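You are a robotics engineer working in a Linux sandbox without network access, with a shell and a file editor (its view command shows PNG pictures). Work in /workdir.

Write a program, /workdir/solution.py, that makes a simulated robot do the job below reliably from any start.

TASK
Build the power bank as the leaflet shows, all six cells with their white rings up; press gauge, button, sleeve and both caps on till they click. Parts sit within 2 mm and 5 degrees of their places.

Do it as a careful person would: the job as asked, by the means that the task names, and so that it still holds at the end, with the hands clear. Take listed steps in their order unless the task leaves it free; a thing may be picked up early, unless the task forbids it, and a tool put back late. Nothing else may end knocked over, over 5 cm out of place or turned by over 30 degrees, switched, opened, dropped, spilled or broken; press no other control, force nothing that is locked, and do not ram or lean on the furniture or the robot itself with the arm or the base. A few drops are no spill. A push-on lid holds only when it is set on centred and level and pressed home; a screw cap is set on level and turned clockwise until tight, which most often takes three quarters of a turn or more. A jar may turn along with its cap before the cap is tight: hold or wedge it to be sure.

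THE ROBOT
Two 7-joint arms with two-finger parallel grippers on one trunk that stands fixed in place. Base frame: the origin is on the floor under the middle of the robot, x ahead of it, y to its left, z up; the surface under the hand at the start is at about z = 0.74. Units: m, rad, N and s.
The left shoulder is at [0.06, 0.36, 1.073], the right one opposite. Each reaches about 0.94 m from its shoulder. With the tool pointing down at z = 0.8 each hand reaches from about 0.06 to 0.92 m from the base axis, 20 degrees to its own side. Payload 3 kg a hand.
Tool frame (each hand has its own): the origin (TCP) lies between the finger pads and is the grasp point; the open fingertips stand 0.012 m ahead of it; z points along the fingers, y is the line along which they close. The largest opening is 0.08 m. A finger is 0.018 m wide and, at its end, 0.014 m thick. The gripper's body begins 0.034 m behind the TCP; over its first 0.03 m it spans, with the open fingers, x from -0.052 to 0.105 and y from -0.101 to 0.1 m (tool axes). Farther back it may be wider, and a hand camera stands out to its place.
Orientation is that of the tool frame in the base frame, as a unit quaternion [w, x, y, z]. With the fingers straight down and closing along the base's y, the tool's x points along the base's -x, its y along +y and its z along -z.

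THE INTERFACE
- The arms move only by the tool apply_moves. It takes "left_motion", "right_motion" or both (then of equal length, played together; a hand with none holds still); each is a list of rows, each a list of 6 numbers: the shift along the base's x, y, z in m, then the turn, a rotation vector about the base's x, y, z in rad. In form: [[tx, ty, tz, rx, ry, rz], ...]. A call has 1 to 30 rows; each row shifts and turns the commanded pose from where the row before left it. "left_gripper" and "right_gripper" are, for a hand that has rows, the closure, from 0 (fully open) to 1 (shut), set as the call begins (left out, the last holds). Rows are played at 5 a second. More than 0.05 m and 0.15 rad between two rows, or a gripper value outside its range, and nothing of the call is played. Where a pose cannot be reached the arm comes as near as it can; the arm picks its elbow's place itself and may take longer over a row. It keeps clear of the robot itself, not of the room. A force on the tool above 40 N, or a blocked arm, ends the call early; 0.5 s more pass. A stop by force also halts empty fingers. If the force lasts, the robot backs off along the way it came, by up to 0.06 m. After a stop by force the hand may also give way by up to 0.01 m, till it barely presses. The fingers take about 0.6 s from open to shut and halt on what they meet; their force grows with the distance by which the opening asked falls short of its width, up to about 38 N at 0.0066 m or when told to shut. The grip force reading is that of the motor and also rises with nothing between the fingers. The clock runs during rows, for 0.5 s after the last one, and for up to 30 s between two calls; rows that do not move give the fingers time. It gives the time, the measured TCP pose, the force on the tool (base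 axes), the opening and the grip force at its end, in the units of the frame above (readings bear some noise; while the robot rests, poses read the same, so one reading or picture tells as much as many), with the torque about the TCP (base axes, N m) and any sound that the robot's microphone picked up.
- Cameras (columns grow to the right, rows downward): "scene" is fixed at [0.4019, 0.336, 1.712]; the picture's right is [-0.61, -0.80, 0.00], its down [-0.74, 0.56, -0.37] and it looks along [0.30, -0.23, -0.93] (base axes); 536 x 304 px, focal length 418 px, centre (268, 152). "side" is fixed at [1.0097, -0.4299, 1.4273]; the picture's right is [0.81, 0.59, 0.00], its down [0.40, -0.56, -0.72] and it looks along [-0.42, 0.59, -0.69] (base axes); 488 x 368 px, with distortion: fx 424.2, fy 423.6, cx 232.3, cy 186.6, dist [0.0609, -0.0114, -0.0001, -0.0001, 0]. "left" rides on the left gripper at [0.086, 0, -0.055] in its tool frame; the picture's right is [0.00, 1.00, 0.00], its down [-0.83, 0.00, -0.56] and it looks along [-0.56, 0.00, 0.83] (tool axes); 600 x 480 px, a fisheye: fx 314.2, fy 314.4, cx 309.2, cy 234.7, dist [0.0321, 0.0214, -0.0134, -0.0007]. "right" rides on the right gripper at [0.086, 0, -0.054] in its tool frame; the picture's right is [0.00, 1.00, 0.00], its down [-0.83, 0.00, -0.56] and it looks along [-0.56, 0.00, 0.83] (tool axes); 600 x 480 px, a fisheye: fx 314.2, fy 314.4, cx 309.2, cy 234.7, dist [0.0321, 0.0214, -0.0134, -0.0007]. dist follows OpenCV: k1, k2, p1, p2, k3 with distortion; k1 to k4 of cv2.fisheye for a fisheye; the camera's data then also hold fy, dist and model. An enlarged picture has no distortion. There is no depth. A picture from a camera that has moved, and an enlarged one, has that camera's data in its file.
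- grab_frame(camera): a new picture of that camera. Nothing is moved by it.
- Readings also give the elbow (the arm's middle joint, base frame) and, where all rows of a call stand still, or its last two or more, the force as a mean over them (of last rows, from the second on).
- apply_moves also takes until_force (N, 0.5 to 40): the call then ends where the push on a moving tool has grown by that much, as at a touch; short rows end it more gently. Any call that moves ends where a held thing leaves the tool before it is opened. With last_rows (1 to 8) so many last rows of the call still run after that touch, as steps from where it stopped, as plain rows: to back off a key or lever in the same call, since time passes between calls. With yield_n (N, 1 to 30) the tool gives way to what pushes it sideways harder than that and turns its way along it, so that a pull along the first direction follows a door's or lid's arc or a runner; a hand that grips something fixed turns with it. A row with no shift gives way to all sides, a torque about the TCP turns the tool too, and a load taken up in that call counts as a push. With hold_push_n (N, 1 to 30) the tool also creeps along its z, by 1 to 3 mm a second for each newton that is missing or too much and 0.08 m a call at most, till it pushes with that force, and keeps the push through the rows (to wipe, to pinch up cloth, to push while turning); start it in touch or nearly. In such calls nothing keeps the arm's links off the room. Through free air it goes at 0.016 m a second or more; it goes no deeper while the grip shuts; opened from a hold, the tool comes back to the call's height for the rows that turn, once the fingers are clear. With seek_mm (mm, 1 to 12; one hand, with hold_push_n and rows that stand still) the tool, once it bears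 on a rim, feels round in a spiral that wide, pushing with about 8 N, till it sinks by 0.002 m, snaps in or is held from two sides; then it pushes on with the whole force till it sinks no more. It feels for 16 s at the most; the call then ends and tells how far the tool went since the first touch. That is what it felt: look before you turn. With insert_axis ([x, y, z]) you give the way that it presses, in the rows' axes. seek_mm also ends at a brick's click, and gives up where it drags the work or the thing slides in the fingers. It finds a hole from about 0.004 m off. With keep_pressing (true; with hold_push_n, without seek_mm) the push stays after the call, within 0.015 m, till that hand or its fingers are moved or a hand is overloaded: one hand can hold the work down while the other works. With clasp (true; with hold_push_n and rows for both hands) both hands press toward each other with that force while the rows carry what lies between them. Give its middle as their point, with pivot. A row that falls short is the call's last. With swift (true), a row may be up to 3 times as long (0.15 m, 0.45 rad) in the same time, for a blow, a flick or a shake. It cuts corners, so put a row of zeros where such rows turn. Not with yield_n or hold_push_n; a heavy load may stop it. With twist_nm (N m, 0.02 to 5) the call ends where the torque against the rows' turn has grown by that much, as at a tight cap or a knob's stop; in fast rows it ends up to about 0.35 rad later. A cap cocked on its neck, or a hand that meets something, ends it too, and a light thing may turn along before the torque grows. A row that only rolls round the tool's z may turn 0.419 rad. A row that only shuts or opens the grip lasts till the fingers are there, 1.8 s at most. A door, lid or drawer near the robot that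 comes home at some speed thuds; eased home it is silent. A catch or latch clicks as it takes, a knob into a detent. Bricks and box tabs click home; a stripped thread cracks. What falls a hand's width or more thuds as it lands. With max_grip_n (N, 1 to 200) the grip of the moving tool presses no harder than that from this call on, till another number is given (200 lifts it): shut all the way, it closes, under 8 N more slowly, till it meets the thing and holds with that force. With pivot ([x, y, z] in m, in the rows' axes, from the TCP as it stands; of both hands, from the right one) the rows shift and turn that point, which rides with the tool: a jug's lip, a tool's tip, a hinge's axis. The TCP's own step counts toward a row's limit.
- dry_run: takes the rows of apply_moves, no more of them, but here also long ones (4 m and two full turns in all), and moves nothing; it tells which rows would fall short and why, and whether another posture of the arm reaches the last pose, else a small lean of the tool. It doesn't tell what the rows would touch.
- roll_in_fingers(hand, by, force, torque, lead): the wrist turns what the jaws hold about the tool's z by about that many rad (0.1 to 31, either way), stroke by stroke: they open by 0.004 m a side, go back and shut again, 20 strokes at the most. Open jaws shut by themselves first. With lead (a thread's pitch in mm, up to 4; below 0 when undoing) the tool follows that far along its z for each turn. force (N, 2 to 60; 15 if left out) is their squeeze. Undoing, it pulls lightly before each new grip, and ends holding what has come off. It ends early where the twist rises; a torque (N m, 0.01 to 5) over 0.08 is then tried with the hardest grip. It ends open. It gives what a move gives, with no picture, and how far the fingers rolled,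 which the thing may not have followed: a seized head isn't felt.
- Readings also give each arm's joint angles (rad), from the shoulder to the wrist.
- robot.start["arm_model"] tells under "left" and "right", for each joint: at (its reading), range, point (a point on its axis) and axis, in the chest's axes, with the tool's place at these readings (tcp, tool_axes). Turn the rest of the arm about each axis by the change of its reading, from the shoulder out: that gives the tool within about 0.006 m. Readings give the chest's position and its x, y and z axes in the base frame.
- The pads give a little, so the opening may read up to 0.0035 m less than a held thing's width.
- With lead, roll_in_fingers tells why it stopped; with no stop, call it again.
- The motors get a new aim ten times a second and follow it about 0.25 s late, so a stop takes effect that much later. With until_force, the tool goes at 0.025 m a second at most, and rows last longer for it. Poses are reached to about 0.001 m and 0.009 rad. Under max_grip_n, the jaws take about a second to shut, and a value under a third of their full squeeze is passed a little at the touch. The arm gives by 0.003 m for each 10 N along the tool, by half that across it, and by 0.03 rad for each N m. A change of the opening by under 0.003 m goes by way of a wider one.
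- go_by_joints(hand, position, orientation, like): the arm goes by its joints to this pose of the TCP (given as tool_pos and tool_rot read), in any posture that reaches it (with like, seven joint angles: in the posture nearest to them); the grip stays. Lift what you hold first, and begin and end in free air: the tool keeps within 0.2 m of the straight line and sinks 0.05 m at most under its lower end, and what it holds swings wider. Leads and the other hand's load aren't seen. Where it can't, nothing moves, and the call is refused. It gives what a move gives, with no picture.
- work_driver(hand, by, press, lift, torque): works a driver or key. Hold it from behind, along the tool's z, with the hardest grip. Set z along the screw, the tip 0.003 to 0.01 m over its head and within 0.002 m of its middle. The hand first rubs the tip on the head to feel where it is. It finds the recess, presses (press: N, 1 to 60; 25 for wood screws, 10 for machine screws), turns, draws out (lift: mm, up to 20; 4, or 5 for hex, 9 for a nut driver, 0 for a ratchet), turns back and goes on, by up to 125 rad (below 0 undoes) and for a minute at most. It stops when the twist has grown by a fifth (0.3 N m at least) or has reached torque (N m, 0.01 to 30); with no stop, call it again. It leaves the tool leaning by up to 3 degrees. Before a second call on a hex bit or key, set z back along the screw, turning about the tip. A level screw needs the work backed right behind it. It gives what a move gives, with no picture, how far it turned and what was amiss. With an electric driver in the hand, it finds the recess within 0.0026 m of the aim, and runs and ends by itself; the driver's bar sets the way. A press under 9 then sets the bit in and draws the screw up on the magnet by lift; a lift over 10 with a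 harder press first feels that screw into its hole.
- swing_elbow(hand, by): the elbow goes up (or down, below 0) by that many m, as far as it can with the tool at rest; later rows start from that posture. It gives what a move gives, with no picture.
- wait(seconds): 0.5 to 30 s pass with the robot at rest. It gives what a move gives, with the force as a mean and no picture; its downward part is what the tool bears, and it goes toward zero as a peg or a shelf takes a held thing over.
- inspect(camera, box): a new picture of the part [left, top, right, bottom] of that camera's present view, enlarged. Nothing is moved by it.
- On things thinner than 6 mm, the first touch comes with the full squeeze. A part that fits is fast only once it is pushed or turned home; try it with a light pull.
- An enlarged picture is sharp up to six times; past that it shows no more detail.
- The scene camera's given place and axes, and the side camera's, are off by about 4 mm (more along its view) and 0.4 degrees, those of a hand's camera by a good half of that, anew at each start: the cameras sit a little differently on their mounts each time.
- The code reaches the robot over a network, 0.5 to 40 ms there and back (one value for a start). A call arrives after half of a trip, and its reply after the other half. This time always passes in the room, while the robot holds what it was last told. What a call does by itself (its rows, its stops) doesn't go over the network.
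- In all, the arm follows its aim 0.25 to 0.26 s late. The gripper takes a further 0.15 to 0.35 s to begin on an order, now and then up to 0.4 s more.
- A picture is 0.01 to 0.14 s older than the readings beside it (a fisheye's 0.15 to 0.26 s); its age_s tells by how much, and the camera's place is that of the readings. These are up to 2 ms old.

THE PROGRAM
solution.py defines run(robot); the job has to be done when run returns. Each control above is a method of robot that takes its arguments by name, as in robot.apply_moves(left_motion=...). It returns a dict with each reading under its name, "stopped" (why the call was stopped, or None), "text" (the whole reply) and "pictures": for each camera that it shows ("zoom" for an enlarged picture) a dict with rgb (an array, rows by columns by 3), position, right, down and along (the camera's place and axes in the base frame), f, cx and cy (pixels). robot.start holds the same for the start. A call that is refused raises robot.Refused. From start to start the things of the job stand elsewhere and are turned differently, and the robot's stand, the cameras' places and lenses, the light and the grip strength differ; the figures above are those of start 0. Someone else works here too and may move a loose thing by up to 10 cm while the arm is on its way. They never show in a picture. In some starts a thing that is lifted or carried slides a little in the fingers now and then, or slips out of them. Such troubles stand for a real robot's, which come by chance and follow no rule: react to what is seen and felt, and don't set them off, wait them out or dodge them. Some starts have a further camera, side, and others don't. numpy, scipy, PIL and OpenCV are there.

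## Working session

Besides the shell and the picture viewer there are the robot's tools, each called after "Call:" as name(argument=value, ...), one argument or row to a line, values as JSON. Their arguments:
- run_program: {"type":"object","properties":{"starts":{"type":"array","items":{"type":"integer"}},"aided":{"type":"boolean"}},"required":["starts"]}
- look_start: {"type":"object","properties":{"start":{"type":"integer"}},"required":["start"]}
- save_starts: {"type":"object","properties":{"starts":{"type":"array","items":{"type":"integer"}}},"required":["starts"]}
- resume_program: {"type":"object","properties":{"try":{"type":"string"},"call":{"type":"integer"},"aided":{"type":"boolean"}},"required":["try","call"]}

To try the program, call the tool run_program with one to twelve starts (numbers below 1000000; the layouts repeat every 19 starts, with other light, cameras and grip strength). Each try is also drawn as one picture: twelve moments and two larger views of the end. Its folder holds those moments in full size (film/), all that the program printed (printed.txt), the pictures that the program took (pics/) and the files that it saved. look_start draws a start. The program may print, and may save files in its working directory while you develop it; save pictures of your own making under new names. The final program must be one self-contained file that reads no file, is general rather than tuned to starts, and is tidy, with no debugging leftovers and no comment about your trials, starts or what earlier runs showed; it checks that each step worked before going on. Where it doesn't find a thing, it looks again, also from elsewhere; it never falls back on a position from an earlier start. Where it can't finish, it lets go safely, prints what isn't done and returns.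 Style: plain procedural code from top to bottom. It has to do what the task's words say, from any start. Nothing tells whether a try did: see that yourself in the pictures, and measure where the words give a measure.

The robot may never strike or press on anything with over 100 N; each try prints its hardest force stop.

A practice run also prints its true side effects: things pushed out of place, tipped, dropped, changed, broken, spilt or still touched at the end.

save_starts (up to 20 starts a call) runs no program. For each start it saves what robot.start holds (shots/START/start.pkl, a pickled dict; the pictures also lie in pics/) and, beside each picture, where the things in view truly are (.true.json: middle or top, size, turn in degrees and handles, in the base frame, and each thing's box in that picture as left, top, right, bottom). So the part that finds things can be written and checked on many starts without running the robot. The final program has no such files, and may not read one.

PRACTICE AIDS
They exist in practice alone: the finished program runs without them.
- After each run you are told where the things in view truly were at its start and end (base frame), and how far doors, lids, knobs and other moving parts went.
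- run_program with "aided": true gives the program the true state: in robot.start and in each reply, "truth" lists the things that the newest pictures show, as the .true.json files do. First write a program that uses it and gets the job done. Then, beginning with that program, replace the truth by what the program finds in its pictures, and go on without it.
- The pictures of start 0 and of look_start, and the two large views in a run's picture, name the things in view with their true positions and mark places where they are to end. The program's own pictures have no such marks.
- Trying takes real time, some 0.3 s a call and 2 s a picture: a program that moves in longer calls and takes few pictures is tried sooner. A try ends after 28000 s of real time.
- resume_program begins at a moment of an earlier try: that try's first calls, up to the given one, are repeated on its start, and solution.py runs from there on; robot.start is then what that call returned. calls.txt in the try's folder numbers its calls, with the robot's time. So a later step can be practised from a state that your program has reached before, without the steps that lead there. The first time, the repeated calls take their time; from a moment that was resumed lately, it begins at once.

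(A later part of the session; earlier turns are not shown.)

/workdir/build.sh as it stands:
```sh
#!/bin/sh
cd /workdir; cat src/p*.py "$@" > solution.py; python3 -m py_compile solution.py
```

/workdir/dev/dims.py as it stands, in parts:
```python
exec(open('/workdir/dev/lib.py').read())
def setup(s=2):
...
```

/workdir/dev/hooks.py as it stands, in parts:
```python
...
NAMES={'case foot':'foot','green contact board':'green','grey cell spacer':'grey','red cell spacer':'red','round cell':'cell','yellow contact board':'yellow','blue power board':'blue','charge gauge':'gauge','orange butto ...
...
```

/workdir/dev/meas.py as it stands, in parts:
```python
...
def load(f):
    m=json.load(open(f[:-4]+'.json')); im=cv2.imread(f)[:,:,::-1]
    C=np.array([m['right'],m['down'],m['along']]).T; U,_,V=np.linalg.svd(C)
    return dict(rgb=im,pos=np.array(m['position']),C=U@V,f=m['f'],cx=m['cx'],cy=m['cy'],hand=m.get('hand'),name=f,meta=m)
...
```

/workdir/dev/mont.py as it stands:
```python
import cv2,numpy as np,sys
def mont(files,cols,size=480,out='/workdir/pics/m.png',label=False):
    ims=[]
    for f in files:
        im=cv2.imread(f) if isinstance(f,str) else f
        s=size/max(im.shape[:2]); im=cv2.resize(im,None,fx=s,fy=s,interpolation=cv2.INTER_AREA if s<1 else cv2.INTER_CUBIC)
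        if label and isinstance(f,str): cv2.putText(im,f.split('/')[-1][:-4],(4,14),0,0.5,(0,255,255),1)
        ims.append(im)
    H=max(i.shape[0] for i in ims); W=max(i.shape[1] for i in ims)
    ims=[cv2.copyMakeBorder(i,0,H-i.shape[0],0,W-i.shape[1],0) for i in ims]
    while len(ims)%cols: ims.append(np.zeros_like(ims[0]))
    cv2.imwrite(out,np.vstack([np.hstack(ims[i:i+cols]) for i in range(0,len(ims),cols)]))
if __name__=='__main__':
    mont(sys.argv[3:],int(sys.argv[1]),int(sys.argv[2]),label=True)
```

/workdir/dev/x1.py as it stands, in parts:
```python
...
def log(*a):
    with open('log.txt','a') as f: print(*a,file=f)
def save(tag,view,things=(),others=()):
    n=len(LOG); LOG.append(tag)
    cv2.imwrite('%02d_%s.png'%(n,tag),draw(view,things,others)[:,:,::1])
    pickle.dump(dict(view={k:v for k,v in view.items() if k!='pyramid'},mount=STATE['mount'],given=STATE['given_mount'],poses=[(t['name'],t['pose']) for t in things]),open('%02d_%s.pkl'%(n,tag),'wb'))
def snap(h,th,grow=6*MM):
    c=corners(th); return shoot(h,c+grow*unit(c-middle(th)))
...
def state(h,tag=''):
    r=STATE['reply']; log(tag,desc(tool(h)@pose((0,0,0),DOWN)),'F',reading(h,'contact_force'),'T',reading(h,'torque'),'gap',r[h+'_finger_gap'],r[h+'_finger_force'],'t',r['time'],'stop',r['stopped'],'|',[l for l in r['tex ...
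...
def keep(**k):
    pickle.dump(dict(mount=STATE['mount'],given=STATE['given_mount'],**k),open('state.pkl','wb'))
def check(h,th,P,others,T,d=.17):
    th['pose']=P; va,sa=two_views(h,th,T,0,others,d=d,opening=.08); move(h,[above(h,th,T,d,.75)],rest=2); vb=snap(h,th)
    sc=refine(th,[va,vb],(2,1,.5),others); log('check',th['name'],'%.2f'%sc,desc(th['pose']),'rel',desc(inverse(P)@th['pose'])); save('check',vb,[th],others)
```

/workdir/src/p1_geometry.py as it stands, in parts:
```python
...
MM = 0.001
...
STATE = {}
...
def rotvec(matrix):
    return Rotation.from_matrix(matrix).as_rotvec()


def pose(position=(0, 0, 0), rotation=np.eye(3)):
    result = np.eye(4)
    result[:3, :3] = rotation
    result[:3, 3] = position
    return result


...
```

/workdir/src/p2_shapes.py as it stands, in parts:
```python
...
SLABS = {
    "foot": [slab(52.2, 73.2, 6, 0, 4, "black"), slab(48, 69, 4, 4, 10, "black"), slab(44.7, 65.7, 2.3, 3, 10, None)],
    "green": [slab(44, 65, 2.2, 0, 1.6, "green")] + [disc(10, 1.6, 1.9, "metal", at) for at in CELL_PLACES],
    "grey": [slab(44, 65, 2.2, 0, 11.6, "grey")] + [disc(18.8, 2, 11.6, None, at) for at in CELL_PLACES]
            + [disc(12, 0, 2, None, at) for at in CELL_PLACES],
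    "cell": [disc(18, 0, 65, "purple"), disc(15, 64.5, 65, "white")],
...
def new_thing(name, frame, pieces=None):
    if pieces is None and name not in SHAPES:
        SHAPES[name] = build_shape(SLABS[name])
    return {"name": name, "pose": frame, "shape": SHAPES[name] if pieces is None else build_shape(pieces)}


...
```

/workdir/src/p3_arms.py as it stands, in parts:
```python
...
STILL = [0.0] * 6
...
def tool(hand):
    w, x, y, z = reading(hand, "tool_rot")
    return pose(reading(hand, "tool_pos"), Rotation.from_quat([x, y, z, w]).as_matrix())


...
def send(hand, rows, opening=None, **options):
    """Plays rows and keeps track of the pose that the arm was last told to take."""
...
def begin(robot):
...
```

```bash
cd /workdir && cat dev/hooks.py dev/lib.py dev/x1.py dev/e7.py dev/e5.py
```

```text
import pickle, time
np.set_printoptions(suppress=True, precision=2, linewidth=200)
NAMES={'case foot':'foot','green contact board':'green','grey cell spacer':'grey','red cell spacer':'red','round cell':'cell','yellow contact board':'yellow','blue power board':'blue','charge gauge':'gauge','orange button':'button','case sleeve':'sleeve','top cap':'top cap'}
def true_things(truth):
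    out=[]
    for t in truth:
        name=NAMES.get(t['name'],'dust cap' if 'dust' in t['name'] else None)
        if name is None: continue
        th=new_thing(name,pose((0,0,0),yawed(np.radians(t['yaw'])))); th['pose'][:3,3]=np.array(t['centre'])-th['shape']['middle']; th['tilt']=t['tilt']; out.append(th)
    return out
def draw(view,things,others=(),gamma=0.6):
    im=np.ascontiguousarray((255*(view['rgb'][:,:,::-1]/255.)**gamma).astype(np.uint8))
    for th in things:
        m=edge_marks(th,view,others)
        if len(m):
          for p in edge_lines(th['pose'],m,view)[1]: cv2.circle(im,(int(p[0]*16),int(p[1]*16)),10,(0,255,0) if th['name'] not in('green',) else (255,0,255),-1,cv2.LINE_AA,4)
    return im
def desc(P):
    return '(%.2f %.2f %.2f) yaw %.2f tilt %.2f'%(*(P[:3,3]*1e3),np.degrees(yaw_of(P)),np.degrees(tilt_of(P)))
import os; os.environ["OPENBLAS_NUM_THREADS"]="1"
import glob,pickle,json,sys,time
for _f in sorted(glob.glob('/workdir/src/p*.py')): exec(compile(open(_f).read(),_f,'exec'))
exec(open('/workdir/dev/hooks.py').read())
sys.path.insert(0,'/workdir/dev'); from mont import mont
def load_survey(path):
    d=pickle.load(open(path,'rb'))
    STATE.update(shift={h:np.zeros(3) for h in HANDS},mount={h:d['mount'][h].copy() for h in HANDS},given_mount=d['mount'])
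    return d
def load_view(f):
    m=json.load(open(f[:-4]+'.json')); T=pose(m['tp'],np.array(m['tR'])); C=camera_frame(m); h=m['hand']
    if 'mount' not in STATE: STATE.update(shift={h:np.zeros(3) for h in HANDS},mount={},given_mount={})
    if h not in STATE['mount']: STATE['mount'][h]=STATE['given_mount'][h]=inverse(T)@C
    return dict(rgb=np.ascontiguousarray(cv2.imread(f)[:,:,::-1]),f=m['f'],centre=np.array([m['cx'],m['cy']]),hand=h,gap=m['gap'],tool=C@inverse(STATE['given_mount'][h]))

LOG=[]
def log(*a):
    with open('log.txt','a') as f: print(*a,file=f)
def save(tag,view,things=(),others=()):
    n=len(LOG); LOG.append(tag)
    cv2.imwrite('%02d_%s.png'%(n,tag),draw(view,things,others)[:,:,::1])
    pickle.dump(dict(view={k:v for k,v in view.items() if k!='pyramid'},mount=STATE['mount'],given=STATE['given_mount'],poses=[(t['name'],t['pose']) for t in things]),open('%02d_%s.pkl'%(n,tag),'wb'))
def snap(h,th,grow=6*MM):
    c=corners(th); return shoot(h,c+grow*unit(c-middle(th)))
def above(h,th,T,d=0.17,off=0.22):
    R=T[:3,:3]; return pose(middle(th)+d*R@[np.sin(off),0,-np.cos(off)]-R@STATE['mount'][h][:3,3],R)
def state(h,tag=''):
    r=STATE['reply']; log(tag,desc(tool(h)@pose((0,0,0),DOWN)),'F',reading(h,'contact_force'),'T',reading(h,'torque'),'gap',r[h+'_finger_gap'],r[h+'_finger_force'],'t',r['time'],'stop',r['stopped'],'|',[l for l in r['text'].split('\n') if not l.startswith(('left_','right_','time','chest','truth','left joints','right joints'))])
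def settle(h,goal,tol=(.25,.25,.3),ytol=0.006,n=16):
    for k in range(n):
        now=tool(h); e=goal[:3,3]-now[:3,3]; w=rotvec(goal[:3,:3]@now[:3,:3].T)
        if (np.abs(e)<np.array(tol)*MM).all() and abs(w[2])<ytol: break
        send(h,[np.r_[e,w]*0.6,STILL])
    log('settle',k,e*1e3,w*1e3)
def grip_pose(x,y,tip,yaw):
    return pose([x*MM,y*MM,(tip+12)*MM],yawed(yaw)@DOWN)
def nearest_yaw(P,G,sym,want):
    c=[P@pose((0,0,0),yawed(k*2*np.pi/sym))@G for k in range(sym)]
    return min(c,key=lambda T:abs(wrapped(yaw_of(T@pose((0,0,0),DOWN))-want)))
def two_views(h,th,T,hover,others=(),held=None,g=None,d=0.17,opening=None,rad=(5,3,1.5,.7),slack=[3*MM,3*MM,2*MM,.02,.02,.05]):
    A=above(h,th,T,d); move(h,[shifted(tool(h),[0,0,max(0,A[2,3]-tool(h)[2,3])]),A],rest=2,opening=opening); va=snap(h,th,8*MM)
    sa=refine(th,[va],rad,others,slack=slack,tries=100); Pa=th['pose']
    return va,sa
def pick(h,th,G,width,want=-0.3,sym=2,force=None,others=(),lift=.11,hover=.012,d=.19):
    T=nearest_yaw(th['pose'],G,sym,want); va,sa=two_views(h,th,T,hover,others,opening=min(.08,width+12*MM),d=d); Pa=th['pose']
    T=nearest_yaw(th['pose'],G,sym,want); T2=shifted(T,[0,0,hover]); move(h,[shifted(T,[0,0,tool(h)[2,3]-T[2,3]]),T2],rest=2); vb=snap(h,th)
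    sc=refine(th,[va,vb],(2,1,.5,.3),others,slack=[2*MM,2*MM,2*MM,.01,.01,.03]); b=dict(th); sb=refine(b,[vb],(.7,.3),others)
    log('pick',th['name'],'%.2f %.2f %.2f'%(sa,sc,sb),desc(Pa),'|',desc(th['pose']),'|',desc(b['pose'])); save('pick',vb,[th],others)
    T=nearest_yaw(th['pose'],G,sym,want); move(h,[shifted(T,[0,0,.001])],stride=.006)
    settle(h,T,(.7,.7,.3),0.01); state(h,'before grip')
    send(h,[STILL]*6,opening=0,max_grip_n=force or 200); state(h,'gripped'); grip=inverse(tool(h))@th['pose']
    move(h,[shifted(T,[0,0,.02])],stride=.01,rest=2)
    grip[1,3]=0; th['pose']=tool(h)@grip
    v=snap(h,th); sc=refine(th,[v],(2,1,.5,.3),slack=[1*MM,.3*MM,.3*MM,.02,.05,.03],axes=tool(h)[:3,:3]); save('held',v,[th])
    g2=inverse(v['tool'])@th['pose']; log('held %.2f'%sc,grip[:3,3]*1e3,g2[:3,3]*1e3,rotvec(g2[:3,:3]@grip[:3,:3].T)*1e3)
    move(h,[shifted(T,[0,0,lift])])
    return g2
def aim_at(h,th,g,base,seat,hover,others=(),sym=2,want=-0.3,d=.19):
    goal=lambda: nearest_yaw(base['pose']@seat,inverse(g),sym,want)
    va,sa=two_views(h,base,goal(),hover,others,d=d,slack=[3*MM,3*MM,1*MM,.005,.005,.05]); Pa=base['pose']; save('above',va,[base],others)
    T=goal(); move(h,[shifted(T,[0,0,tool(h)[2,3]-T[2,3]]),shifted(T,[0,0,hover])],rest=2); th['pose']=tool(h)@g
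    c=np.vstack([corners(th),corners(base)]); vb=shoot(h,c+6*MM*unit(c-c.mean(0))); th['pose']=vb['tool']@g
    sh=refine(th,[vb],(1.5,.7,.3),slack=[.5*MM,.3*MM,.3*MM,.01,.02,.01],axes=tool(h)[:3,:3]); g2=inverse(vb['tool'])@th['pose']
    sc=refine(base,[va,vb],(1.5,.7,.3),[th,*others],slack=[1*MM,1*MM,1*MM,.005,.005,.02]); b=dict(base); sb=refine(b,[vb],(.7,.3),[th,*others],slack=[1*MM,1*MM,.1*MM,.002,.002,.02])
    log('aim',base['name'],'%.2f %.2f %.2f'%(sa,sc,sb),desc(Pa),'|',desc(base['pose']),'|',desc(b['pose']),'held %.2f'%sh,(g2[:3,3]-g[:3,3])*1e3); save('hover',vb,[base,th],[base,th,*others])
    g[:]=g2
    return goal()
def keep(**k):
    pickle.dump(dict(mount=STATE['mount'],given=STATE['given_mount'],**k),open('state.pkl','wb'))
def check(h,th,P,others,T,d=.17):
    th['pose']=P; va,sa=two_views(h,th,T,0,others,d=d,opening=.08); move(h,[above(h,th,T,d,.75)],rest=2); vb=snap(h,th)
    sc=refine(th,[va,vb],(2,1,.5),others); log('check',th['name'],'%.2f'%sc,desc(th['pose']),'rel',desc(inverse(P)@th['pose'])); save('check',vb,[th],others)
def run(robot):
    begin(robot); h='left'; W=true_things(robot.start['truth']); T={t['name']:t for t in W}
    for k in HANDS: move(k,[HOME[k]],rest=2); log('cal',calibrate(k))
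    foot,green,grey=T['foot'],T['green'],T['grey']
    g=pick(h,green,grip_pose(0,0,-0.3,np.pi/2),44*MM)
    goal=aim_at(h,green,g,foot,pose([0,0,10.9*MM]),.012)
    keep(g=g,goal=goal,poses=[(t['name'],t['pose']) for t in W])
    settle(h,goal,(.2,.2,.6)); state(h,'at'); v=snap(h,foot); save('at',v)
    send(h,[STILL]*5,opening=52*MM); state(h,'open')
    check(h,green,foot['pose']@pose([0,0,3*MM]),[foot],goal)
    g=pick(h,grey,grip_pose(0,0,7,np.pi/2),44*MM)
    goal=aim_at(h,grey,g,foot,pose([0,0,10*MM]),.008,[green])
    keep(g=g,goal=goal,poses=[(t['name'],t['pose']) for t in W])
    settle(h,shifted(goal,[0,0,1.5*MM]),(.2,.2,.6)); state(h,'at'); v=snap(h,foot); save('at',v)
    send(h,[[0,0,-1*MM,0,0,0]]*10,until_force=4); state(h,'down'); log((tool(h)[:3,3]-goal[:3,3])*1e3); save('down',snap(h,foot))
    send(h,[STILL]*5,opening=52*MM); state(h,'open')
    check(h,grey,foot['pose']@pose([0,0,4.9*MM]),[foot],goal)
import pickle,time
def station(hand,camera,yaw,lean=(0,0,0)):
    R=turn(lean)@yawed(yaw)@DOWN
    return pose(np.array(camera)-R@STATE['mount'][hand][:3,3],R)
def run(robot):
    begin(robot); V=[]; t0=time.time()
    for h in HANDS: move(h,[HOME[h]])
    for h,cols in (('right',[-0.16]),('left',[0.08,0.32,0.56])):
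        st=[(y,(0.76,y+0.10,1.055),-1.4) for y in cols]+[(y,(0.60,y,1.055),0) for y in cols[::-1]]+[(y,(0.75,y-0.10,1.055),1.25) for y in cols]
        for y,c,yaw in st:
            T=station(h,c,yaw)
            try: move(h,[T],rest=2)
            except Trouble as e: print(e,c,yaw,arm_shape(h,T)[2])
            for x in (0.635,0.865):
                V.append(shoot(h,grid([x-.125,x,x+.125],[y-.13,y,y+.13],[0.745])))
        if 'truth' in robot.start:
          P=np.array([t for t in robot.start['truth'] if 'yellow' in t['name']][0]['centre'])
          for yaw,lean,off,d in [(-1.2,0,0.45,0.2),(0,0.35,0.25,0.24),(0,-0.35,0.65,0.21),(1.2,0,0.45,0.2)]:
            yaw=yaw-0.4*SIDE[h]
            T=station(h,P+d*yawed(yaw)@[-np.sin(off),0,np.cos(off)],yaw,yawed(yaw)@[0,lean,0])
            try: move(h,[T],rest=2)
            except Trouble as e: print(e,yaw,lean,arm_shape(h,T)[2])
            V.append(shoot(h,P+grid([-.038,.038],[-.028,.028],[0]))); V[-1]['cal']=True
        move(h,[shifted(tool(h),[0,0,1.0-tool(h)[2,3]]),HOME[h]])
    pickle.dump(dict(V=V,mount=STATE['mount'],truth=robot.start.get('truth')),open('survey.pkl','wb'))
    print(time.time()-t0)
```

View /workdir/start0/pics/000_scene.png

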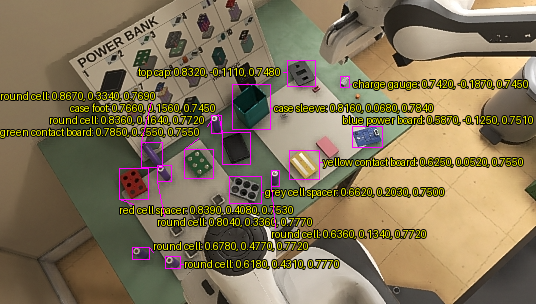

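```bash
cd /workdir && cat runs/011_start2/log.txt; tail -n 40 runs/011_start2/calls.txt | cut -c1-200; ls runs/011_start2; cat shots/2/pics/000_scene.true.json 2>/dev/null | head -c 3000; ls shots/2/pics
```

```text
cal 0.7972815845720469
cal 0.9044476497729192
pick green 0.92 0.46 0.61 (786.28 255.78 752.91) yaw -89.96 tilt 0.54 | (786.22 255.74 753.37) yaw -89.92 tilt 0.45 | (786.06 255.30 753.57) yaw -89.98 tilt 0.37
settle 2 [0.03 0.23 0.07] [0.21 0.13 1.36]
before grip (786.10 255.50 765.00) yaw 0.00 tilt 0.46 F [0.9 0.3 0.2] T [ 0.01 -0.01  0.  ] gap 0.0561 0.0 t 15.2 stop None | []
gripped (786.10 255.60 765.00) yaw 0.00 tilt 0.46 F [0.6 0.  0.7] T [ 0.01 -0.01 -0.01] gap 0.0424 34.1 t 17.4 stop None | []
held 0.61 [-0.03  0.   11.63] [ 0.25  0.06 11.28] [-5.49 -0.51  2.26]
aim foot 0.66 0.46 0.26 (779.84 150.47 741.15) yaw -85.16 tilt 0.23 | (779.90 150.49 740.53) yaw -85.18 tilt 0.79 | (779.85 150.33 740.56) yaw -85.28 tilt 0.77 held 0.58 [-0.25 -0.02  0.22]
settle 15 [ 0.37  0.31 -0.77] [-1.62 -1.71 -2.15]
at (780.10 150.20 762.70) yaw 5.04 tilt 0.99 F [ 0.7 -0.4  0. ] T [ 0.   -0.03 -0.02] gap 0.0424 33.8 t 39.2 stop None | []
open (780.00 150.70 762.70) yaw 5.04 tilt 1.54 F [0.7 0.2 1.2] T [-0.02 -0.01 -0.01] gap 0.0524 0.0 t 41.2 stop None | []
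check green 0.79 (779.76 150.49 743.63) yaw -85.37 tilt 0.25 rel (0.00 -0.10 0.11) yaw -0.19 tilt 0.84
pick grey 0.72 0.42 0.59 (785.55 331.71 745.62) yaw -89.98 tilt 0.08 | (785.65 331.73 745.22) yaw -89.98 tilt 0.29 | (785.30 332.00 745.51) yaw -90.00 tilt 0.05
settle 2 [-0.05 -0.26 -0.28] [ 1.52 -5.09 -5.58]
before grip (785.60 332.00 764.50) yaw 0.34 tilt 0.11 F [-0.6  0.6  0.6] T [-0.03  0.03  0.01] gap 0.0557 0.1 t 52.9 stop None | []
gripped (785.60 331.90 764.60) yaw 0.34 tilt 0.11 F [ 0.  -0.3  0.4] T [-0.02 -0.03 -0.04] gap 0.0432 33.8 t 55.0 stop None | []
held 0.52 [-0.05  0.   19.38] [ 0.57  0.   19.17] [ 0.01  4.42 -5.47]
aim foot 0.67 0.55 0.39 (780.44 150.25 740.09) yaw -85.24 tilt 0.58 | (780.42 150.26 739.82) yaw -85.23 tilt 0.30 | (780.21 149.97 740.00) yaw -85.35 tilt 0.28 held 0.65 [ 0.05  0.01 -0.07]
settle 3 [-0.17 -0.06 -0.47] [-3.41 -1.8   1.42]
at (781.10 150.50 770.90) yaw 4.70 tilt 0.16 F [ 0.9 -0.9  0.5] T [0.01 0.02 0.01] gap 0.0432 33.7 t 64.9 stop None | []
down (781.80 150.00 769.20) yaw 4.59 tilt 0.16 F [-0.6 -0.6  0.1] T [-0.03 -0.01  0.02] gap 0.0432 34.3 t 66.7 stop stopped in row 6 (left hand): the force on the tool changed by as much as was asked; the commanded pose now lies on the row's line, as far along as the tool got | ["stopped in row 6 (left hand): the force on the tool changed by as much as was asked; the commanded pose now lies on the row's line, as far along as the tool got"]
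[ 0.87 -0.44  0.27]
open (781.80 150.30 769.20) yaw 4.59 tilt 0.16 F [ 0.   0.8 -0.6] T [0.   0.02 0.01] gap 0.0524 0.0 t 68.7 stop None | []
check grey 0.60 (781.72 150.88 750.67) yaw -85.40 tilt 0.04 rel (-0.46 1.38 5.95) yaw -0.18 tilt 0.26
30 32.7 s apply_moves
31 33.6 s apply_moves
32 34.5 s apply_moves
33 35.5 s apply_moves
34 36.4 s apply_moves
35 37.3 s apply_moves
36 38.2 s apply_moves
37 39.2 s apply_moves
38 39.2 s inspect
39 41.2 s apply_moves
40 43.1 s apply_moves
41 43.1 s inspect
42 44.7 s apply_moves
43 44.8 s inspect
44 47.5 s apply_moves
45 47.5 s inspect
46 49.6 s apply_moves
47 49.6 s inspect
48 51.0 s apply_moves
49 52.0 s apply_moves
50 52.9 s apply_moves
51 55.0 s apply_moves
52 56.3 s apply_moves
53 56.4 s inspect
54 57.9 s apply_moves
55 60.0 s apply_moves
56 60.0 s inspect
57 61.9 s apply_moves
58 61.9 s inspect
59 63.1 s apply_moves
60 64.0 s apply_moves
61 64.9 s apply_moves
62 64.9 s inspect
63 66.7 s apply_moves
64 66.7 s inspect
65 68.7 s apply_moves
66 70.6 s apply_moves
67 70.6 s inspect
68 72.3 s apply_moves
69 72.3 s inspect
00_pick.pkl
00_pick.png
01_held.pkl
01_held.png
02_above.pkl
02_above.png
03_hover.pkl
03_hover.png
04_at.pkl
04_at.png
05_check.pkl
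05_check.png
06_pick.pkl
06_pick.png
07_held.pkl
07_held.png
08_above.pkl
08_above.png
09_hover.pkl
09_hover.png
10_at.pkl
10_at.png
11_down.pkl
11_down.png
12_check.pkl
12_check.png
calls.txt
film
film.png
log.txt
pics
printed.txt
solution.py
state.pkl
{"time_s": 0.0, "things": [{"name": "case foot", "centre": [0.779, 0.15, 0.745], "size": [0.052, 0.073, 0.01], "yaw": -85.0, "tilt": 0, "foot_top_z": [0.74, 0.75], "box": [250, 145, 274, 174]}, {"name": "green contact board", "centre": [0.785, 0.255, 0.755], "size": [0.044, 0.065, 0.002], "yaw": -90.0, "tilt": 0, "foot_top_z": [0.754, 0.756], "box": [212, 146, 230, 170]}, {"name": "grey cell spacer", "centre": [0.785, 0.332, 0.751], "size": [0.044, 0.065, 0.012], "yaw": -90.0, "tilt": 0, "foot_top_z": [0.745, 0.756], "box": [181, 147, 200, 173]}, {"name": "red cell spacer", "centre": [0.771, 0.42, 0.753], "size": [0.044, 0.065, 0.016], "yaw": -137.0, "tilt": 0, "foot_top_z": [0.745, 0.761], "box": [140, 153, 171, 182]}, {"name": "round cell", "centre": [0.693, 0.125, 0.772], "size": [0.018, 0.018, 0.065], "yaw": -117.0, "tilt": 0, "foot_top_z": [0.74, 0.805], "box": [270, 179, 278, 195]}, {"name": "round cell", "centre": [0.616, 0.478, 0.772], "size": [0.018, 0.018, 0.065], "yaw": 15.0, "tilt": 0, "foot_top_z": [0.74, 0.805], "box": [117, 221, 134, 234]}, {"name": "round cell", "centre": [0.87, 0.287, 0.77], "size": [0.018, 0.018, 0.065], "yaw": -89.0, "tilt": 40, "foot_top_z": [0.739, 0.801], "box": [202, 113, 212, 138]}, {"name": "round cell", "centre": [0.583, 0.226, 0.777], "size": [0.018, 0.018, 0.065], "yaw": -101.0, "tilt": 0, "foot_top_z": [0.745, 0.81], "box": [229, 228, 239, 241]}, {"name": "round cell", "centre": [0.795, 0.492, 0.772], "size": [0.018, 0.018, 0.065], "yaw": 33.0, "tilt": 0, "foot_top_z": [0.74,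 0.805], "box": [117, 149, 132, 165]}, {"name": "round cell", "centre": [0.655, 0.334, 0.777], "size": [0.018, 0.018, 0.065], "yaw": -95.0, "tilt": 0, "foot_top_z": [0.745, 0.81], "box": [181, 199, 193, 214]}, {"name": "yellow contact board", "centre": [0.635, 0.045, 0.755], "size": [0.043, 0.064, 0.001], "yaw": -90.0, "tilt": 0, "foot_top_z": [0.754, 0.755], "box": [299, 197, 319, 224]}, {"name": "blue power board", "centre": [0.717, 0.229, 0.751], "size": [0.043, 0.064, 0.013], "yaw": -1.0, "tilt": 0, "foot_top_z": [0.745, 0.758], "box": [219, 175, 245, 192]}, {"name": "charge gauge", "centre": [0.838, -0.106, 0.75], "size": [0.026, 0.012, 0.01], "yaw": 170.0, "tilt": 0, "foot_top_z": [0.745, 0.755], "box": [356, 126, 361, 137]}, {"name": "orange button", "centre": [0.566, -0.016, 0.745], "size": [0.01, 0.01, 0.011], "yaw": 91.0, "tilt": 0, "foot_top_z": [0.74, 0.751]}, {"name": "case sleeve", "centre": [0.734, -0.015, 0.785], "size": [0.052, 0.073, 0.08], "yaw": -32.0, "tilt": 0, "foot_top_z": [0.745, 0.825], "box": [312, 145, 351, 186]}, {"name": "top cap", "centre": [0.704, -0.201, 0.744], "size": [0.052, 0.073, 0.007], "yaw": -78.0, "tilt": 0, "foot_top_z": [0.74, 0.747], "box": [389, 163, 418, 194]}]}000_left.json
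000_left.png
000_left.true.json
000_right.json
000_right.png
000_right.true.json
000_scene.json
000_scene.png
000_scene.true.json
000_side.json
000_side.png
000_side.true.json
```

```bash
cd /workdir && cat >> dev/x1.py <<'EOF'
def restore(robot,path):
    d=pickle.load(open(path,'rb')); begin(robot); STATE['mount'].update(d['mount'])
    W=[new_thing(n,P) for n,P in d['poses']]
    return d,W,{t['name']:t for t in W}
def rel(h,goal): log('   rel',(tool(h)[:3,3]-goal[:3,3])*1e3,rotvec(tool(h)[:3,:3]@goal[:3,:3].T)*1e3)
EOF
cat > dev/e9.py <<'EOF'
def run(robot):
    d,W,T=restore(robot,'/workdir/runs/011_start2/state.pkl'); h='left'; goal=d['goal']; foot=T['foot']; grey=T['grey']
    state(h,'begin'); rel(h,goal)
    send(h,[STILL]*10,hold_push_n=10,seek_mm=3); state(h,'seek'); rel(h,goal); save('seek',snap(h,foot),[foot])
    send(h,[STILL]*5); state(h,'still'); rel(h,goal)
    send(h,[STILL]*5,opening=52*MM); state(h,'open')
    check(h,grey,foot['pose']@pose([0,0,4.9*MM]),[foot],goal)
    keep(poses=[(t['name'],t['pose']) for t in W])
EOF
./build.sh dev/hooks.py dev/x1.py dev/e9.py
```

```text
(no output)
```

Call:
resume_program(
  try="011_start2",
  call=63,
  aided=true,
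)

```text
start 2: the program ran to its end; ended at 92 s after 10 calls; force stops 0; side effects: none; picture: runs/012_start2/film.png
truly, at the start (base frame, m): case foot middle [0.779, 0.15, 0.745], turned -85.0 degrees; green contact board middle [0.785, 0.255, 0.755], turned -90.0 degrees; grey cell spacer middle [0.785, 0.332, 0.751], turned -90.0 degrees; red cell spacer middle [0.771, 0.42, 0.753], turned -137.0 degrees; round cell middle [0.693, 0.125, 0.772], turned -117.0 degrees; round cell middle [0.616, 0.478, 0.772], turned 15.0 degrees; round cell middle [0.87, 0.287, 0.77], turned -89.0 degrees; round cell middle [0.583, 0.226, 0.777], turned -101.0 degrees; round cell middle [0.795, 0.492, 0.772], turned 33.0 degrees; round cell middle [0.655, 0.334, 0.777], turned -95.0 degrees; yellow contact board middle [0.635, 0.045, 0.755], turned -90.0 degrees; blue power board middle [0.717, 0.229, 0.751], turned -1.0 degrees; charge gauge middle [0.838, -0.106, 0.75], turned 170.0 degrees; orange button middle [0.566, -0.016, 0.745], turned 91.0 degrees; case sleeve middle [0.734, -0.015, 0.785], turned -32.0 degrees; top cap middle [0.704, -0.201, 0.744], turned -78.0 degrees
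truly, at the end (base frame, m): case foot middle [0.777, 0.151, 0.745], turned -85.0 degrees; green contact board middle [0.777, 0.151, 0.745], turned -84.0 degrees; grey cell spacer middle [0.777, 0.151, 0.751], turned -84.0 degrees; red cell spacer middle [0.771, 0.42, 0.753], turned -137.0 degrees; round cell middle [0.693, 0.125, 0.772], turned -117.0 degrees; round cell middle [0.616, 0.478, 0.772], turned 15.0 degrees; round cell middle [0.87, 0.287, 0.77], turned -89.0 degrees; round cell middle [0.583, 0.226, 0.777], turned -101.0 degrees; round cell middle [0.795, 0.492, 0.772], turned 33.0 degrees; round cell middle [0.655, 0.334, 0.777], turned -95.0 degrees; yellow contact board middle [0.635, 0.045, 0.755], turned -90.0 degrees; blue power board middle [0.717, 0.229, 0.751], turned -1.0 degrees; charge gauge middle [0.838, -0.106, 0.75], turned 170.0 degrees; orange button middle [0.566, -0.016, 0.745], turned 91.0 degrees; case sleeve middle [0.734, -0.015, 0.785], turned -32.0 degrees; top cap middle [0.704, -0.201, 0.744], turned -78.0 degrees
```

```bash
cd /workdir && cat runs/012_start2/log.txt; ls runs/012_start2; tail -12 runs/012_start2/calls.txt; python3 dev/mont.py 2 600 runs/012_start2/0*.png
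```

```text
begin (782.40 150.10 769.10) yaw 4.93 tilt 0.41 F [-0.5  0.3  2.3] T [ 0.   -0.03  0.04] gap 0.0434 33.9 t 66.6 stop stopped in row 6 (left hand): the force on the tool changed by as much as was asked; the commanded pose now lies on the row's line, as far along as the tool got | ["stopped in row 6 (left hand): the force on the tool changed by as much as was asked; the commanded pose now lies on the row's line, as far along as the tool got"]
   rel [ 1.47 -0.34  0.17] [ 1.57 -2.27  2.58]
seek (777.50 150.50 764.20) yaw 5.84 tilt 0.26 F [ 2.9 -3.4  7.2] T [0.05 0.15 0.01] gap 0.0434 34.3 t 84.3 stop None | ['the left tool went since the first touch: [-0.0049, 0.0007, -0.0048]']
   rel [-3.43  0.06 -4.73] [ 7.12  8.01 18.55]
still (777.50 150.60 764.20) yaw 5.73 tilt 0.26 F [ 3.8 -3.2  7.4] T [0.05 0.19 0.02] gap 0.0434 33.8 t 85.9 stop None | []
   rel [-3.43  0.16 -4.73] [ 7.12  8.01 16.55]
open (777.40 150.50 764.30) yaw 5.73 tilt 0.41 F [-0.4 -0.3  0.2] T [-0.02 -0.01  0.  ] gap 0.0523 0.0 t 88.2 stop None | []
check grey 0.71 (777.44 150.98 744.86) yaw -84.27 tilt 0.31 rel (-0.94 -2.89 0.15) yaw 0.96 tilt 0.35
00_seek.pkl
00_seek.png
01_check.pkl
01_check.png
calls.txt
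film
film.png
log.txt
pics
printed.txt
solution.py
state.pkl
62 64.8 s inspect
63 66.6 s apply_moves
64 66.6 s grab_frame
65 66.6 s grab_frame
66 84.3 s apply_moves
67 84.3 s inspect
68 85.9 s apply_moves
69 88.2 s apply_moves
70 90.2 s apply_moves
71 90.2 s inspect
72 91.9 s apply_moves
73 91.9 s inspect
```

View /workdir/pics/m.png

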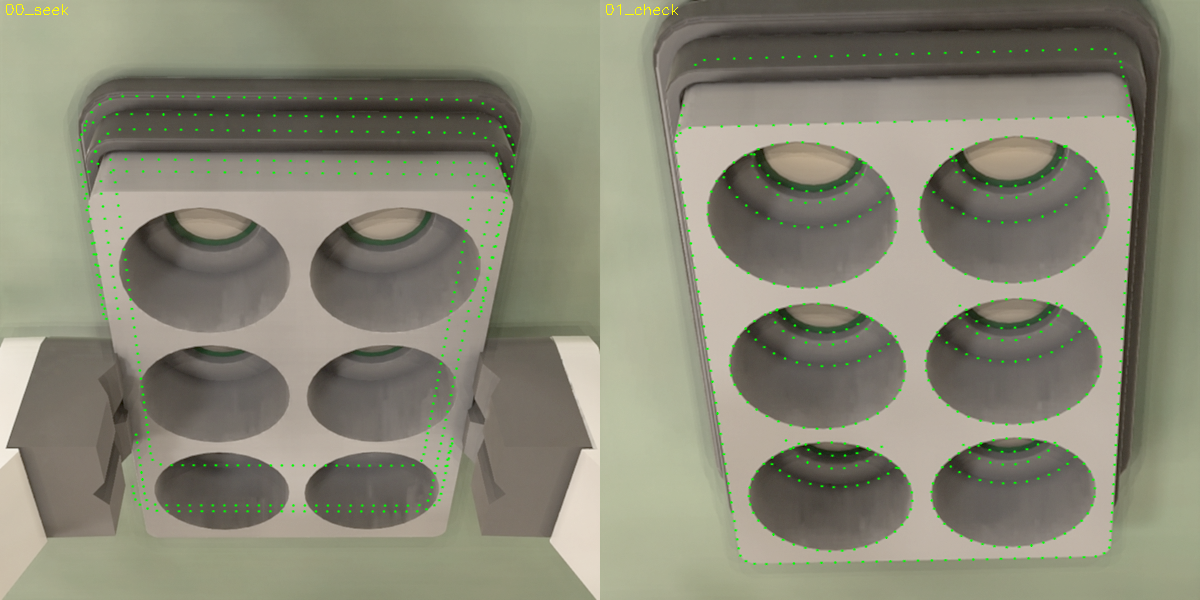

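```bash
cd /workdir && cat > dev/lay.py <<'EOF'
exec(open('/workdir/dev/lib.py').read())
for s in range(19):
    T=[]
    for f in glob.glob('shots/%d/pics/*.true.json'%s):
        for t in json.load(open(f))['things']:
            if not any(t['centre']==u['centre'] for u in T): T.append(t)
    print(s,' '.join('%s(%d,%d%s)'%(NAMES.get(t['name'],t['name'])[:3],t['centre'][0]*1000,t['centre'][1]*1000,' T%d'%t['tilt'] if t['tilt']>2 else '') for t in sorted(T,key=lambda t:list(SLABS).index(NAMES.get(t['name'],'dust cap')))))
EOF
python3 dev/lay.py
```

```text
0 foo(766,156) gre(785,255) gre(662,203 T6) cel(836,164) cel(804,336) cel(867,334 T45) cel(678,477) cel(618,431) cel(636,134) red(839,408) yel(625,52) blu(587,-125) gau(742,-187) but(687,-184) sle(816,68 T6) top(832,-111 T7)
1 foo(610,195) gre(785,305) gre(613,535) cel(554,126) cel(773,231) cel(715,303) cel(770,550) cel(934,455) cel(651,290) red(856,510 T4) yel(635,95) blu(705,225) gau(687,-86) but(718,114) sle(914,-76) top(799,127)
2 foo(779,150) gre(785,255) gre(785,332) cel(693,125) cel(616,478) cel(870,287 T40) cel(583,226) cel(795,492) cel(655,334) red(771,420) yel(635,45) blu(717,229) gau(838,-106) but(566,-16) sle(734,-15) top(704,-201)
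3 foo(797,149) gre(785,255) gre(762,465 T5) cel(684,154) cel(557,239) cel(883,452) cel(606,198) cel(553,340) cel(707,495) red(585,481 T4) yel(635,45) blu(788,-124 T13) gau(724,-155 T13) but(550,-44) sle(612,128) top(620,-111)
4 foo(809,166) gre(785,255) gre(786,513) cel(583,507) cel(648,151) cel(723,307) cel(587,291) cel(819,410) cel(934,398) red(709,428) yel(651,67) blu(632,-116 T6) gau(780,16) but(830,-87) sle(716,-194) top(595,-107 T6)
5 foo(684,165) gre(785,255) gre(754,349) cel(808,116) cel(640,265) cel(606,164) cel(720,250) cel(794,175) cel(730,473) red(845,410 T11) yel(636,45) blu(582,68 T15) gau(692,105) but(596,-200) sle(787,-176 T6) top(765,-35)
6 foo(758,145) gre(785,255) gre(785,332) cel(553,367) cel(683,503) cel(615,168) cel(683,119) cel(715,485 T90) cel(723,345) red(807,436) yel(635,45) blu(635,33) gau(856,-5 T90) but(571,-76) sle(862,-160 T4) top(759,-40)
7 foo(747,168) gre(785,255) gre(756,336) cel(786,432) cel(724,234) cel(602,475) cel(605,220) cel(873,398) cel(665,218) red(734,504) yel(635,45) blu(628,118 T4) gau(552,100) but(924,-185) sle(712,-183 T4) top(644,113 T4)
8 foo(806,150) gre(785,255) gre(737,323) cel(669,435) cel(721,228) cel(787,399) cel(696,189) cel(627,510) cel(574,140) red(790,519) yel(622,40) blu(640,143) gau(594,-213) but(584,181) sle(751,-214) top(701,-86)
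9 foo(780,176) gre(790,270) gre(773,327) cel(673,182) cel(552,349) cel(779,424) cel(675,134) cel(713,500) cel(601,186) red(853,431 T8) yel(635,45) blu(577,-163 T7) gau(884,-116) but(699,1) sle(734,-89) top(754,69)
10 foo(782,205) gre(785,305) gre(823,386) cel(944,486) cel(622,505) cel(571,520) cel(627,188) cel(583,428) cel(642,289) red(688,551) yel(635,95) blu(604,-131 T4) gau(691,198) but(648,-119) sle(804,62) top(730,-128 T4)
11 foo(710,161) gre(784,269) gre(600,465 T7) cel(693,457) cel(550,297) cel(646,361) cel(794,520) cel(678,246) cel(753,368) red(831,426) yel(635,45) blu(611,199 T4) gau(753,-194) but(759,-135) sle(756,-59) top(780,40)
12 foo(778,150) gre(785,255) gre(800,504) cel(647,231) cel(862,450) cel(851,343) cel(718,241) cel(554,319) cel(767,311) red(577,466 T7) yel(635,45) blu(702,-40) gau(784,-91) but(568,37) sle(609,136) top(659,-207)
13 foo(784,164) gre(785,255) gre(628,146) cel(562,227) cel(701,440) cel(696,132) cel(867,282 T45) cel(834,351) cel(778,307) red(626,493) yel(635,45) blu(679,-76 T9) gau(569,-138 T13) but(564,43) sle(829,11) top(727,62)
14 foo(746,221) gre(785,305) gre(605,533 T4) cel(617,180) cel(695,403) cel(754,526) cel(806,554) cel(819,408) cel(822,175) red(578,315 T12) yel(635,95) blu(808,-38 T13) gau(770,145 T13) sle(803,59) top(824,-124 T5) dus(636,-90)
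15 foo(634,142) gre(785,255) gre(734,502) cel(709,184 T90) cel(570,345) cel(712,391) cel(902,441) cel(586,225) cel(780,170) red(834,436) yel(635,45) blu(672,125 T13) gau(766,-178) but(689,-100) sle(799,75) top(677,-203)
16 foo(803,163) gre(785,255) gre(744,508) cel(710,330) cel(624,362) cel(873,376 T90) cel(829,310) cel(727,389) cel(664,237) red(921,437) yel(635,45) blu(750,68 T10) gau(722,-199) but(562,28) sle(666,159) top(739,25)
17 foo(731,241) gre(797,379) gre(746,549) cel(666,271) cel(718,338) cel(601,231) cel(654,351) cel(673,621) cel(772,304) red(596,576 T8) yel(635,145) blu(648,120) gau(813,292) but(669,236) sle(593,-102) top(778,-104)
18 foo(773,153) gre(785,255) gre(743,330) cel(562,258) cel(620,133) cel(716,483) cel(635,222) cel(643,263) cel(703,430) red(826,440) yel(647,39) blu(624,-93) gau(555,16) but(686,138) sle(750,-162 T7) top(736,2)
```

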